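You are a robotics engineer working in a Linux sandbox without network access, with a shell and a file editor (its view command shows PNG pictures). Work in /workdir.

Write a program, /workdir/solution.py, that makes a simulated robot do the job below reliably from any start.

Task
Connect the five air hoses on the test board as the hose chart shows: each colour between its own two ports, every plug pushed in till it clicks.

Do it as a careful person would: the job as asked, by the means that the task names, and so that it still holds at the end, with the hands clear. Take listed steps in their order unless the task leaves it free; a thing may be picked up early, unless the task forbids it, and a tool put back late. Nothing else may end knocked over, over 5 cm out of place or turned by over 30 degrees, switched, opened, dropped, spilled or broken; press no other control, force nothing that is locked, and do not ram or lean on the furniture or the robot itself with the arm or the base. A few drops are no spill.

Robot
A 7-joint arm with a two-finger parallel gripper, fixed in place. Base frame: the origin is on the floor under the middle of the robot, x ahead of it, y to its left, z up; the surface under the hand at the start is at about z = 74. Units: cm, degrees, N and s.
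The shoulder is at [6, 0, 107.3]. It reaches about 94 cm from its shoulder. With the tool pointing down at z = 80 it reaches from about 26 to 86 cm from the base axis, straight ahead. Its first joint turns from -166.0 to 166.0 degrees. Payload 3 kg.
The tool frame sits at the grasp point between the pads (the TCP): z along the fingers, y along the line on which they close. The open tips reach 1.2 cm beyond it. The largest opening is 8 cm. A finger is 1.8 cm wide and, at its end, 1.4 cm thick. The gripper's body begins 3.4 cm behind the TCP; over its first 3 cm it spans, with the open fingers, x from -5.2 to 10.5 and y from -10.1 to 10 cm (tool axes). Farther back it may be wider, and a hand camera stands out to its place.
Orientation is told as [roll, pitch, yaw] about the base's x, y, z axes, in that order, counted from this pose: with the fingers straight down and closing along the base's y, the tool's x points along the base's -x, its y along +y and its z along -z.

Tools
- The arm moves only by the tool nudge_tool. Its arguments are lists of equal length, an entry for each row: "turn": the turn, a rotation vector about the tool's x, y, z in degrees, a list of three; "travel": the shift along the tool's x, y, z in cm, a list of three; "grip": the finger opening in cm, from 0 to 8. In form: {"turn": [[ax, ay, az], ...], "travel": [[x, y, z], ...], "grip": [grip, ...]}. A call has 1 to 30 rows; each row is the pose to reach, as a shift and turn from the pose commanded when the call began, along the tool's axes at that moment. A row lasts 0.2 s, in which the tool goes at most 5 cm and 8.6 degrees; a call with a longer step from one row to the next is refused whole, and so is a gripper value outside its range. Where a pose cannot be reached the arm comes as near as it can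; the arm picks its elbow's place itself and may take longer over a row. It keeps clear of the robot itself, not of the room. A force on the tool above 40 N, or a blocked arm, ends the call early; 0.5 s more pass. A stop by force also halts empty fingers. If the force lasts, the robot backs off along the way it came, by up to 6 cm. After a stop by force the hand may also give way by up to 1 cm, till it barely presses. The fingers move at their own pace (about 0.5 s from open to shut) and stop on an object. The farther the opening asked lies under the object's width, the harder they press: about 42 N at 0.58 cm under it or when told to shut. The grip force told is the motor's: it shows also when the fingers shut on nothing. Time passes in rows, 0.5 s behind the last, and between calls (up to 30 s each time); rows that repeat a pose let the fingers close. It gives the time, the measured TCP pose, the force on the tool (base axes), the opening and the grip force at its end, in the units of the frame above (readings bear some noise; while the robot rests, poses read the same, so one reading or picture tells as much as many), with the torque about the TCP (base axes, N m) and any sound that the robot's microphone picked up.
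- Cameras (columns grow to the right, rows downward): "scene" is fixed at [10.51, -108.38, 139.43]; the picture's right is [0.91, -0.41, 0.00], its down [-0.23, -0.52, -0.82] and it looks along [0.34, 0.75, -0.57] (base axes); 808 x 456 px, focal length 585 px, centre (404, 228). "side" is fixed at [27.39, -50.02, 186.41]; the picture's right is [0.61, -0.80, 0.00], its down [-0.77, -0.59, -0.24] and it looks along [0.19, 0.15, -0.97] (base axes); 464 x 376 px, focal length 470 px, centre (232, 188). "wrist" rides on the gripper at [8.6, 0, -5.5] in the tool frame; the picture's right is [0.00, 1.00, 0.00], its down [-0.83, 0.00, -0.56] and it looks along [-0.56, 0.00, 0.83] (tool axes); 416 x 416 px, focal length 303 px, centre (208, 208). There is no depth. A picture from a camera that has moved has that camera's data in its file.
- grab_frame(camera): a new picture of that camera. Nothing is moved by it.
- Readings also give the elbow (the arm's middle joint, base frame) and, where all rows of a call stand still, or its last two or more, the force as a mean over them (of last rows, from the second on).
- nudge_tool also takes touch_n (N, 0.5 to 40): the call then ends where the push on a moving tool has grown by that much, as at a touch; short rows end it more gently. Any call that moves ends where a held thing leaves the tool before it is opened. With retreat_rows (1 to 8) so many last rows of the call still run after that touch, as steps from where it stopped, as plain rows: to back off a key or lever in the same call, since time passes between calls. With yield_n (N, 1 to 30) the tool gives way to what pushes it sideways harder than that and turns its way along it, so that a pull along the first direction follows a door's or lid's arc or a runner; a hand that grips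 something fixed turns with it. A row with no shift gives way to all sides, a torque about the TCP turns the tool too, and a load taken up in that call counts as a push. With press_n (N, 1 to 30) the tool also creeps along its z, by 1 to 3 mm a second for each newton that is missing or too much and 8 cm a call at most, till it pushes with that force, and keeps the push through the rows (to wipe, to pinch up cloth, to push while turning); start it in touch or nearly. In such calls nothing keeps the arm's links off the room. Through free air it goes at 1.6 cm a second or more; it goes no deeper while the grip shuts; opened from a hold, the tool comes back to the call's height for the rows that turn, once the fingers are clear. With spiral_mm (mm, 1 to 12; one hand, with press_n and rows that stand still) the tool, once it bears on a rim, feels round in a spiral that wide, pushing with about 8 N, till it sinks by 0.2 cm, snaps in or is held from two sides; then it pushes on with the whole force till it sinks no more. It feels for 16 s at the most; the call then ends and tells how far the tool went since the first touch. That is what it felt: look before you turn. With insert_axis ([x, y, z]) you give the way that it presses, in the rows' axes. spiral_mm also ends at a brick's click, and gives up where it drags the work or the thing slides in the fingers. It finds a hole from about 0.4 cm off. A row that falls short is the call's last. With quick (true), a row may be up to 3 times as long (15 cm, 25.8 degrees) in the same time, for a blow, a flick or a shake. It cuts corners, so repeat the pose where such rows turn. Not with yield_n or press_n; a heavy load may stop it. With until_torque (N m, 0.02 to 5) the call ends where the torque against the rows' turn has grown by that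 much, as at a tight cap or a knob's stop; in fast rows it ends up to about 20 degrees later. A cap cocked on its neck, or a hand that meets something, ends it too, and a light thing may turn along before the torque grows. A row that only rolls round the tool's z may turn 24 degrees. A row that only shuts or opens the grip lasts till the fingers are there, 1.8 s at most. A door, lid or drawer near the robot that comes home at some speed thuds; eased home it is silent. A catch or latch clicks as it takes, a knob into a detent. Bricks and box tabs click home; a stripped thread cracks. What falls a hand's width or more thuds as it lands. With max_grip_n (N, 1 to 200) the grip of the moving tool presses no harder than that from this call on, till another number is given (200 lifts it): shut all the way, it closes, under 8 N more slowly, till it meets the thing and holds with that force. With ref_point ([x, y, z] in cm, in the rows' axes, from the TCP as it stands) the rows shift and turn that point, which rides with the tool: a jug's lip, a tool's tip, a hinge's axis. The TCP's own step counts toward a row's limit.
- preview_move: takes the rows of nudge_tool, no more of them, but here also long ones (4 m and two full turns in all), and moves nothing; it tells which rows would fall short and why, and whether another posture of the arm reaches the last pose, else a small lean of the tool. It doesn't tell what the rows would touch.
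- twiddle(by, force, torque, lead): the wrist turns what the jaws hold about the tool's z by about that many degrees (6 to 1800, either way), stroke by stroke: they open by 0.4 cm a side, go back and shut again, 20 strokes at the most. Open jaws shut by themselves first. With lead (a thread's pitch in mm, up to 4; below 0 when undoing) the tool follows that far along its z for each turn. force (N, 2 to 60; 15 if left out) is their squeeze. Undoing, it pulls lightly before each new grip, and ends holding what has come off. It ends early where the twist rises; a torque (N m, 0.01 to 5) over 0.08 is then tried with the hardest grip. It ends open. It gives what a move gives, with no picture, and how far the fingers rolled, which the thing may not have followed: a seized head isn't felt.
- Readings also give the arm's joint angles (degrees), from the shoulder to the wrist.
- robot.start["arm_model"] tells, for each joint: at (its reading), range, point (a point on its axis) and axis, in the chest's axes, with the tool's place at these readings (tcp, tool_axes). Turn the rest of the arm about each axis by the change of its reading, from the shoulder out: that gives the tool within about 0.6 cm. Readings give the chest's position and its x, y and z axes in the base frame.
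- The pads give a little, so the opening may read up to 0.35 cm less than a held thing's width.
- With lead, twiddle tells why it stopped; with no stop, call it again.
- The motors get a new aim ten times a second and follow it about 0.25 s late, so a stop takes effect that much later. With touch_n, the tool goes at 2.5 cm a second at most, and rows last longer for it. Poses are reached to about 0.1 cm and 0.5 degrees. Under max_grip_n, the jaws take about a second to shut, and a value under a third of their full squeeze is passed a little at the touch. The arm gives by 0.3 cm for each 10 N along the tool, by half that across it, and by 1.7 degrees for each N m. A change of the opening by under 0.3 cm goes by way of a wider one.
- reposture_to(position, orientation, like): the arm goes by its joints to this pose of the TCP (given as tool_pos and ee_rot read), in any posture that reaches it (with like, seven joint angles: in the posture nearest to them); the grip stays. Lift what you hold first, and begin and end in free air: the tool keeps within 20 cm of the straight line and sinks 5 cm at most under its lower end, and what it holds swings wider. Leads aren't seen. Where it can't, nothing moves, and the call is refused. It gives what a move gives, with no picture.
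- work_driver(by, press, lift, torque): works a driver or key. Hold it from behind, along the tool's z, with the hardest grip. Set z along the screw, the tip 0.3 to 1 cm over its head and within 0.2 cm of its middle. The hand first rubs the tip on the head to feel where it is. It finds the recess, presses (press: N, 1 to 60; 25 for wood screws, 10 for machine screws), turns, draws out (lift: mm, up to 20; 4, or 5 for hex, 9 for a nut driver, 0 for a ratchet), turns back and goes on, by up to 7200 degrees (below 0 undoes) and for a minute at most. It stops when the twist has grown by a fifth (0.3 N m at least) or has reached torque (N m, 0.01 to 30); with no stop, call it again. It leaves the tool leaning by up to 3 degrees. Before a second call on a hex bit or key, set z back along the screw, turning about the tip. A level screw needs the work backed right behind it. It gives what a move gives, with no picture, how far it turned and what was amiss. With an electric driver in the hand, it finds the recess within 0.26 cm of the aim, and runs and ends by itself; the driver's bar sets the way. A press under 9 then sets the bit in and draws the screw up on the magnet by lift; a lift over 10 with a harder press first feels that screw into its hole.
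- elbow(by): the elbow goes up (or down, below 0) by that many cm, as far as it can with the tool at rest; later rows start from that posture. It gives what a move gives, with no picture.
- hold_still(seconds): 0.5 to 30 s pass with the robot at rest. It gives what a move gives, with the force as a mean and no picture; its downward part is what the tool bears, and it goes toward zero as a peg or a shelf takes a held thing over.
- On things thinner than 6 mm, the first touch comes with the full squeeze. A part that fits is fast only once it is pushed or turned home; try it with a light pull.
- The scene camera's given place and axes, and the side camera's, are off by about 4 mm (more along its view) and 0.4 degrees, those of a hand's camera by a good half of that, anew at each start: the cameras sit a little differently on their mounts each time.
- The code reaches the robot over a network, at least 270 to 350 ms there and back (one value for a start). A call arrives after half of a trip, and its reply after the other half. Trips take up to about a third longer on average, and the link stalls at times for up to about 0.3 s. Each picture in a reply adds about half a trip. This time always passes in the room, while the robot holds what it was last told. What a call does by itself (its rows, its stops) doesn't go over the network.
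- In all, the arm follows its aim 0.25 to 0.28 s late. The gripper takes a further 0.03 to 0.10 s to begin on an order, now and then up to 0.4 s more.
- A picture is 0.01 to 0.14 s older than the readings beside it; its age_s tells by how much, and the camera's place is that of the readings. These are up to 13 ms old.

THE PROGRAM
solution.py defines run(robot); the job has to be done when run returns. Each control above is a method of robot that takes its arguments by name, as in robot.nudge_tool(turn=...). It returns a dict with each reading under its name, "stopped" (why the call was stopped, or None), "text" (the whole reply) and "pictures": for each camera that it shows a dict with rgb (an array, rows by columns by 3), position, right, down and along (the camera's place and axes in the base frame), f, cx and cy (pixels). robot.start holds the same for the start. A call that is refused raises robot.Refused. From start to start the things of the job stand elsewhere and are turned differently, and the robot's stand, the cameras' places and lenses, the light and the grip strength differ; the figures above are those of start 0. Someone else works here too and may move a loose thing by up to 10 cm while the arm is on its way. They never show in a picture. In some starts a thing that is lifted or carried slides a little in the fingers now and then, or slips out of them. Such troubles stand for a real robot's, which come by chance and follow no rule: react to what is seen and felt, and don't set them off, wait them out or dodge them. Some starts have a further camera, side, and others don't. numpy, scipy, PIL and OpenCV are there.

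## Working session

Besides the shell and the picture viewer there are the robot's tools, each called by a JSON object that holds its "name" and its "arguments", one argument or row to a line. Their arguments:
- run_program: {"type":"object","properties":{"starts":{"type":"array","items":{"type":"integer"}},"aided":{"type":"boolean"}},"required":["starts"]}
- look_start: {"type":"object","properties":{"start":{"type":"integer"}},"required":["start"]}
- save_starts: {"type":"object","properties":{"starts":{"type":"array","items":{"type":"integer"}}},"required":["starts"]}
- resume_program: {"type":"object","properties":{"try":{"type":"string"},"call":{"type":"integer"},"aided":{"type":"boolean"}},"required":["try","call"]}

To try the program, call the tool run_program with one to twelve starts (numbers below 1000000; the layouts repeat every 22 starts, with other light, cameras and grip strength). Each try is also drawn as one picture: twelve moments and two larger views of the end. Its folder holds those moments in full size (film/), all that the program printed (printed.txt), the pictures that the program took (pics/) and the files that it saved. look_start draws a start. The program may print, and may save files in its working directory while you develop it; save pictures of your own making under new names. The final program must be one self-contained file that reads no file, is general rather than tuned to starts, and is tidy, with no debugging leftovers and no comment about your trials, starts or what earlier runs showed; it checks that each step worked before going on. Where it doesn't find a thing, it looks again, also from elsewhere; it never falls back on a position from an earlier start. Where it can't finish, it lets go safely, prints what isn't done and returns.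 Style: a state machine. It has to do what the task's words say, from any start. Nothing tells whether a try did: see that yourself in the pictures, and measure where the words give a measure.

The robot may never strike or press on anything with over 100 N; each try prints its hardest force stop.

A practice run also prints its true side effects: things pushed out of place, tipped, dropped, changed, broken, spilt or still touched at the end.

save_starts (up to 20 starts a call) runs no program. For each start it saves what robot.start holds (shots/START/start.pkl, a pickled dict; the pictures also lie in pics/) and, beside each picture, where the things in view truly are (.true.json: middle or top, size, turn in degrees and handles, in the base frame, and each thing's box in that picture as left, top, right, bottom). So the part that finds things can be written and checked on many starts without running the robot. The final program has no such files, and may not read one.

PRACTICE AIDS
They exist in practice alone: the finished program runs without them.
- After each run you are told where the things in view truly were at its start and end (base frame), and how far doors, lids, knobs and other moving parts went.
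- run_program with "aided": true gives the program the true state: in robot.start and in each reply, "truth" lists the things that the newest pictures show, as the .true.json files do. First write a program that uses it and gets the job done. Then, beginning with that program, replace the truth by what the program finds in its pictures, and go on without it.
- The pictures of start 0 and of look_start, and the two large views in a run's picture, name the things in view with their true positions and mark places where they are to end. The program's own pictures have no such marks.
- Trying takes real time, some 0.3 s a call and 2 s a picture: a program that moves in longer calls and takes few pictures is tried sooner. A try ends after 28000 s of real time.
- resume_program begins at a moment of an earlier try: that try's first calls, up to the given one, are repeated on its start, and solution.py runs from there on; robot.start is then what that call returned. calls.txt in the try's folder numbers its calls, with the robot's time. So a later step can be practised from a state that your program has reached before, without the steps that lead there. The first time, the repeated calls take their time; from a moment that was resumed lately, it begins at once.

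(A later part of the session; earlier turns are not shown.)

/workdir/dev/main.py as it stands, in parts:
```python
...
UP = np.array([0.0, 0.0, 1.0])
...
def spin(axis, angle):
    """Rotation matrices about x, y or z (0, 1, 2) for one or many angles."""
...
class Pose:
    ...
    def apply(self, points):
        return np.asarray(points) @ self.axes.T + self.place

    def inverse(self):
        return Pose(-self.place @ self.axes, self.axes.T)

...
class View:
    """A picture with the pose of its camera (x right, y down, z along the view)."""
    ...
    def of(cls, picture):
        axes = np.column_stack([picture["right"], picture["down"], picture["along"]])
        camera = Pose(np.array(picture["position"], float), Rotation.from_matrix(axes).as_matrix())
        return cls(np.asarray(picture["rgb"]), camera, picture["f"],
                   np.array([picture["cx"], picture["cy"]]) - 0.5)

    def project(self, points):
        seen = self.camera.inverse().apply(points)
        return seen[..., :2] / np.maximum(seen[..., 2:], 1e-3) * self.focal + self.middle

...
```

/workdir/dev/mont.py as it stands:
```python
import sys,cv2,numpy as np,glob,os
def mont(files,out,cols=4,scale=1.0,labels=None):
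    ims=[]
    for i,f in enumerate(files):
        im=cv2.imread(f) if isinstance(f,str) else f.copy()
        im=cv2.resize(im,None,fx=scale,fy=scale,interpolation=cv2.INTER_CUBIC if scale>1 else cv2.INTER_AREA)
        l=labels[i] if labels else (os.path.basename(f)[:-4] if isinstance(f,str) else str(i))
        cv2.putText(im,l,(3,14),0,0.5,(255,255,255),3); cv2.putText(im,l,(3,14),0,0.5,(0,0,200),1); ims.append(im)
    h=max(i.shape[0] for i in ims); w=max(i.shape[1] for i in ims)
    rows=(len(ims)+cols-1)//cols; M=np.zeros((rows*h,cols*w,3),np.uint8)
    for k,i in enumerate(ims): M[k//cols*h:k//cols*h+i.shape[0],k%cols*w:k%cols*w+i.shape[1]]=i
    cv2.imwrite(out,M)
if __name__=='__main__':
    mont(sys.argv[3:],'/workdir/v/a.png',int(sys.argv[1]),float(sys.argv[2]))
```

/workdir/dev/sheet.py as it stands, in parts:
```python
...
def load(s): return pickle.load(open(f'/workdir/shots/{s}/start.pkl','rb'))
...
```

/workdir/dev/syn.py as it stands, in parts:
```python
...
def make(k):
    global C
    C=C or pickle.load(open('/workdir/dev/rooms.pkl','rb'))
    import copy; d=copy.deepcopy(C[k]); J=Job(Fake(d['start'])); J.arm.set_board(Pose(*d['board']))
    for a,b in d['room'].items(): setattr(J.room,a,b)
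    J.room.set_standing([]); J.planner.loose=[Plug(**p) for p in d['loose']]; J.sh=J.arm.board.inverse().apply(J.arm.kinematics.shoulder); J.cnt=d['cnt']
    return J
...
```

View /workdir/v/a.png

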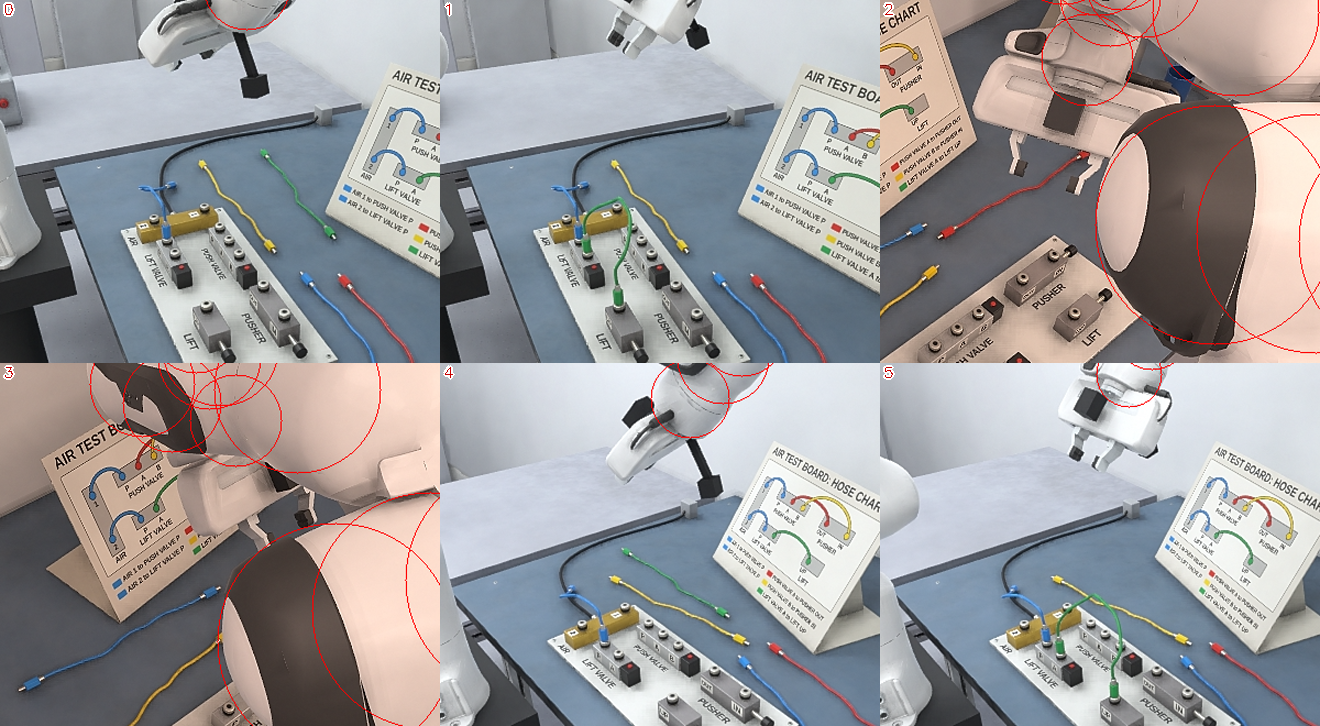

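```bash
cd /workdir/dev; cat > t15.py <<'E'
import syn,pickle,json,glob
from main import *
from mont import mont
D=pickle.load(open('surveys.pkl','rb')); ims=[]; CH={}
for k in D:
    S=D[k]['start']; v=View.of(S['pictures']['scene']); t=[t for o in [S]+D[k]['R'] for t in o['truth'] if 'chart' in t['name']]
    if not t: continue
    t=t[0]; J=syn.make(k); B=J.arm.board
    F=Pose(np.array([*t['centre'][:2],74]),spin(2,t['yaw'])); im=v.rgb[...,::-1].copy()
    if (F.axes[:,1]@B.axes[:,0])<0: F=F@Pose(np.zeros(3),spin(2,180))
    G=B.inverse()@F; CH[k]=(G.place,G.axes); print(k,G.apply(np.array([(-21,-9.65,0),(21,-9.65,0)]))[:,:2].round(1).tolist(),t['size'],end='; ')
    for x in (-21,21):
        P=v.project(F.apply(np.array([(x,-9.65,0),(x,0,26.5),(x,9.65,0)]))); cv2.polylines(im,[np.round(P).astype('i4')],True,(0,0,255),1)
    c=v.project(F.place+UP*12).astype(int); x0=np.clip(c[0]-180,0,448)
    if 60<c[0]<760 and len(ims)<8: ims.append(im[:330,x0:x0+360])
pickle.dump(CH,open('charts.pkl','wb'))
mont(ims,'../v/a.png',4,0.9)
E
python t15.py
```

```text
0 [[27.2, 13.3], [38.8, -27.1]] [42.0, 19.3, 26.5]; 1 [[40.6, 15.5], [25.5, -23.7]] [42.0, 19.3, 26.5]; 2 [[36.3, 29.0], [26.2, -11.8]] [42.0, 19.3, 26.5]; 3 [[34.6, 26.8], [29.5, -14.9]] [42.0, 19.3, 26.5]; 4 [[26.9, 29.0], [25.4, -13.0]] [42.0, 19.3, 26.5]; 5 [[35.3, 13.3], [26.6, -27.8]] [42.0, 19.3, 26.5]; 6 [[33.8, 28.7], [26.5, -12.7]] [42.0, 19.3, 26.5]; 7 [[27.2, 31.2], [31.6, -10.6]] [42.0, 19.3, 26.5]; 8 [[25.8, 26.6], [28.0, -15.3]] [42.0, 19.3, 26.5]; 9 [[27.4, 22.2], [33.2, -19.4]] [42.0, 19.3, 26.5]; 10 [[30.3, 14.4], [31.8, -27.6]] [42.0, 19.3, 26.5]; 11 [[30.9, 10.7], [36.8, -30.9]] [42.0, 19.3, 26.5]; 12 [[32.0, 23.6], [34.9, -18.3]] [42.0, 19.3, 26.5]; 13 [[38.9, 30.2], [29.5, -10.7]] [42.0, 19.3, 26.5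]; 14 [[32.4, 18.2], [30.9, -23.8]] [42.0, 19.3, 26.5]; 15 [[28.2, 16.1], [26.7, -25.9]] [42.0, 19.3, 26.5]; 16 [[26.5, 16.3], [30.2, -25.5]] [42.0, 19.3, 26.5]; 17 [[36.4, 30.4], [31.3, -11.3]] [42.0, 19.3, 26.5]; 18 [[34.9, 16.4], [30.5, -25.4]] [42.0, 19.3, 26.5]; 19 [[29.9, 15.6], [32.1, -26.3]] [42.0, 19.3, 26.5]; 20 [[30.6, 20.3], [25.5, -21.4]] [42.0, 19.3, 26.5]; 21 [[26.0, 8.7], [32.6, -32.8]] [42.0, 19.3, 26.5]; 
```

View /workdir/v/a.png

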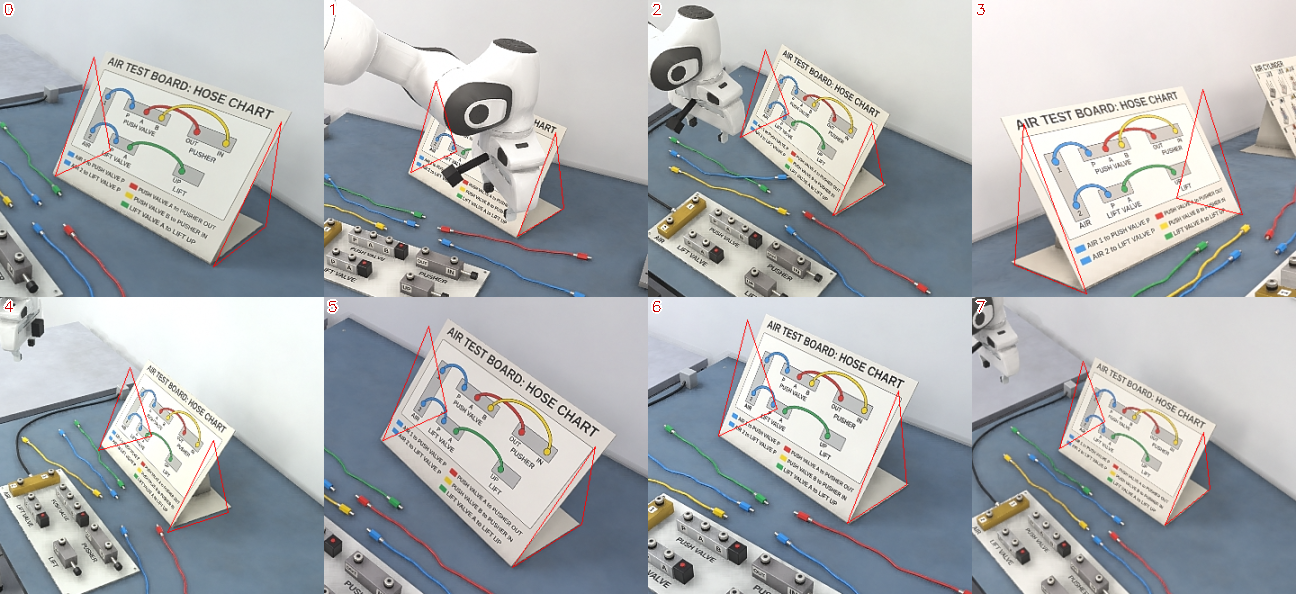

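```bash
cd /workdir/dev; cat > t16.py <<'E'
import syn,pickle,sys
from main import *
from mont import mont
CH=pickle.load(open('charts.pkl','rb')); ims=[]
col=dict(blue=(255,80,0),green=(0,170,0),yellow=(0,210,230),red=(0,0,255))
ks=list(map(int,sys.argv[1:]))
for k in ks:
    J=syn.make(k); r=J.room; im=np.full(r.bare.shape+(3,),215,'u1'); im[r.bare]=255; g=(200-r.heights*6).astype('u1'); m=r.heights>0; im[m]=g[m][:,None]
    px=lambda p:tuple(np.round((np.array(p[:2])-[r.XS[0],r.YS[0]])/r.CELL).astype(int).tolist())
    for c in col: im[r.hoses[c]]=col[c]
    for p in J.planner.loose: cv2.circle(im,px(p.place),5,col[p.colour],-1)
    G=Pose(*CH[k]); cv2.polylines(im,[np.array([px(p) for p in G.apply(np.array([(-21,-9.65,0),(21,-9.65,0),(21,9.65,0),(-21,9.65,0)]))])],True,(255,0,255),1)
    ims.append(np.ascontiguousarray(im[::-1,60:]))
mont(ims,'../v/a.png',6,0.68,[str(k) for k in ks])
E
python t16.py 0 4 6 7 8 9 11 12 16 18 19 13
```

```text
(no output)
```

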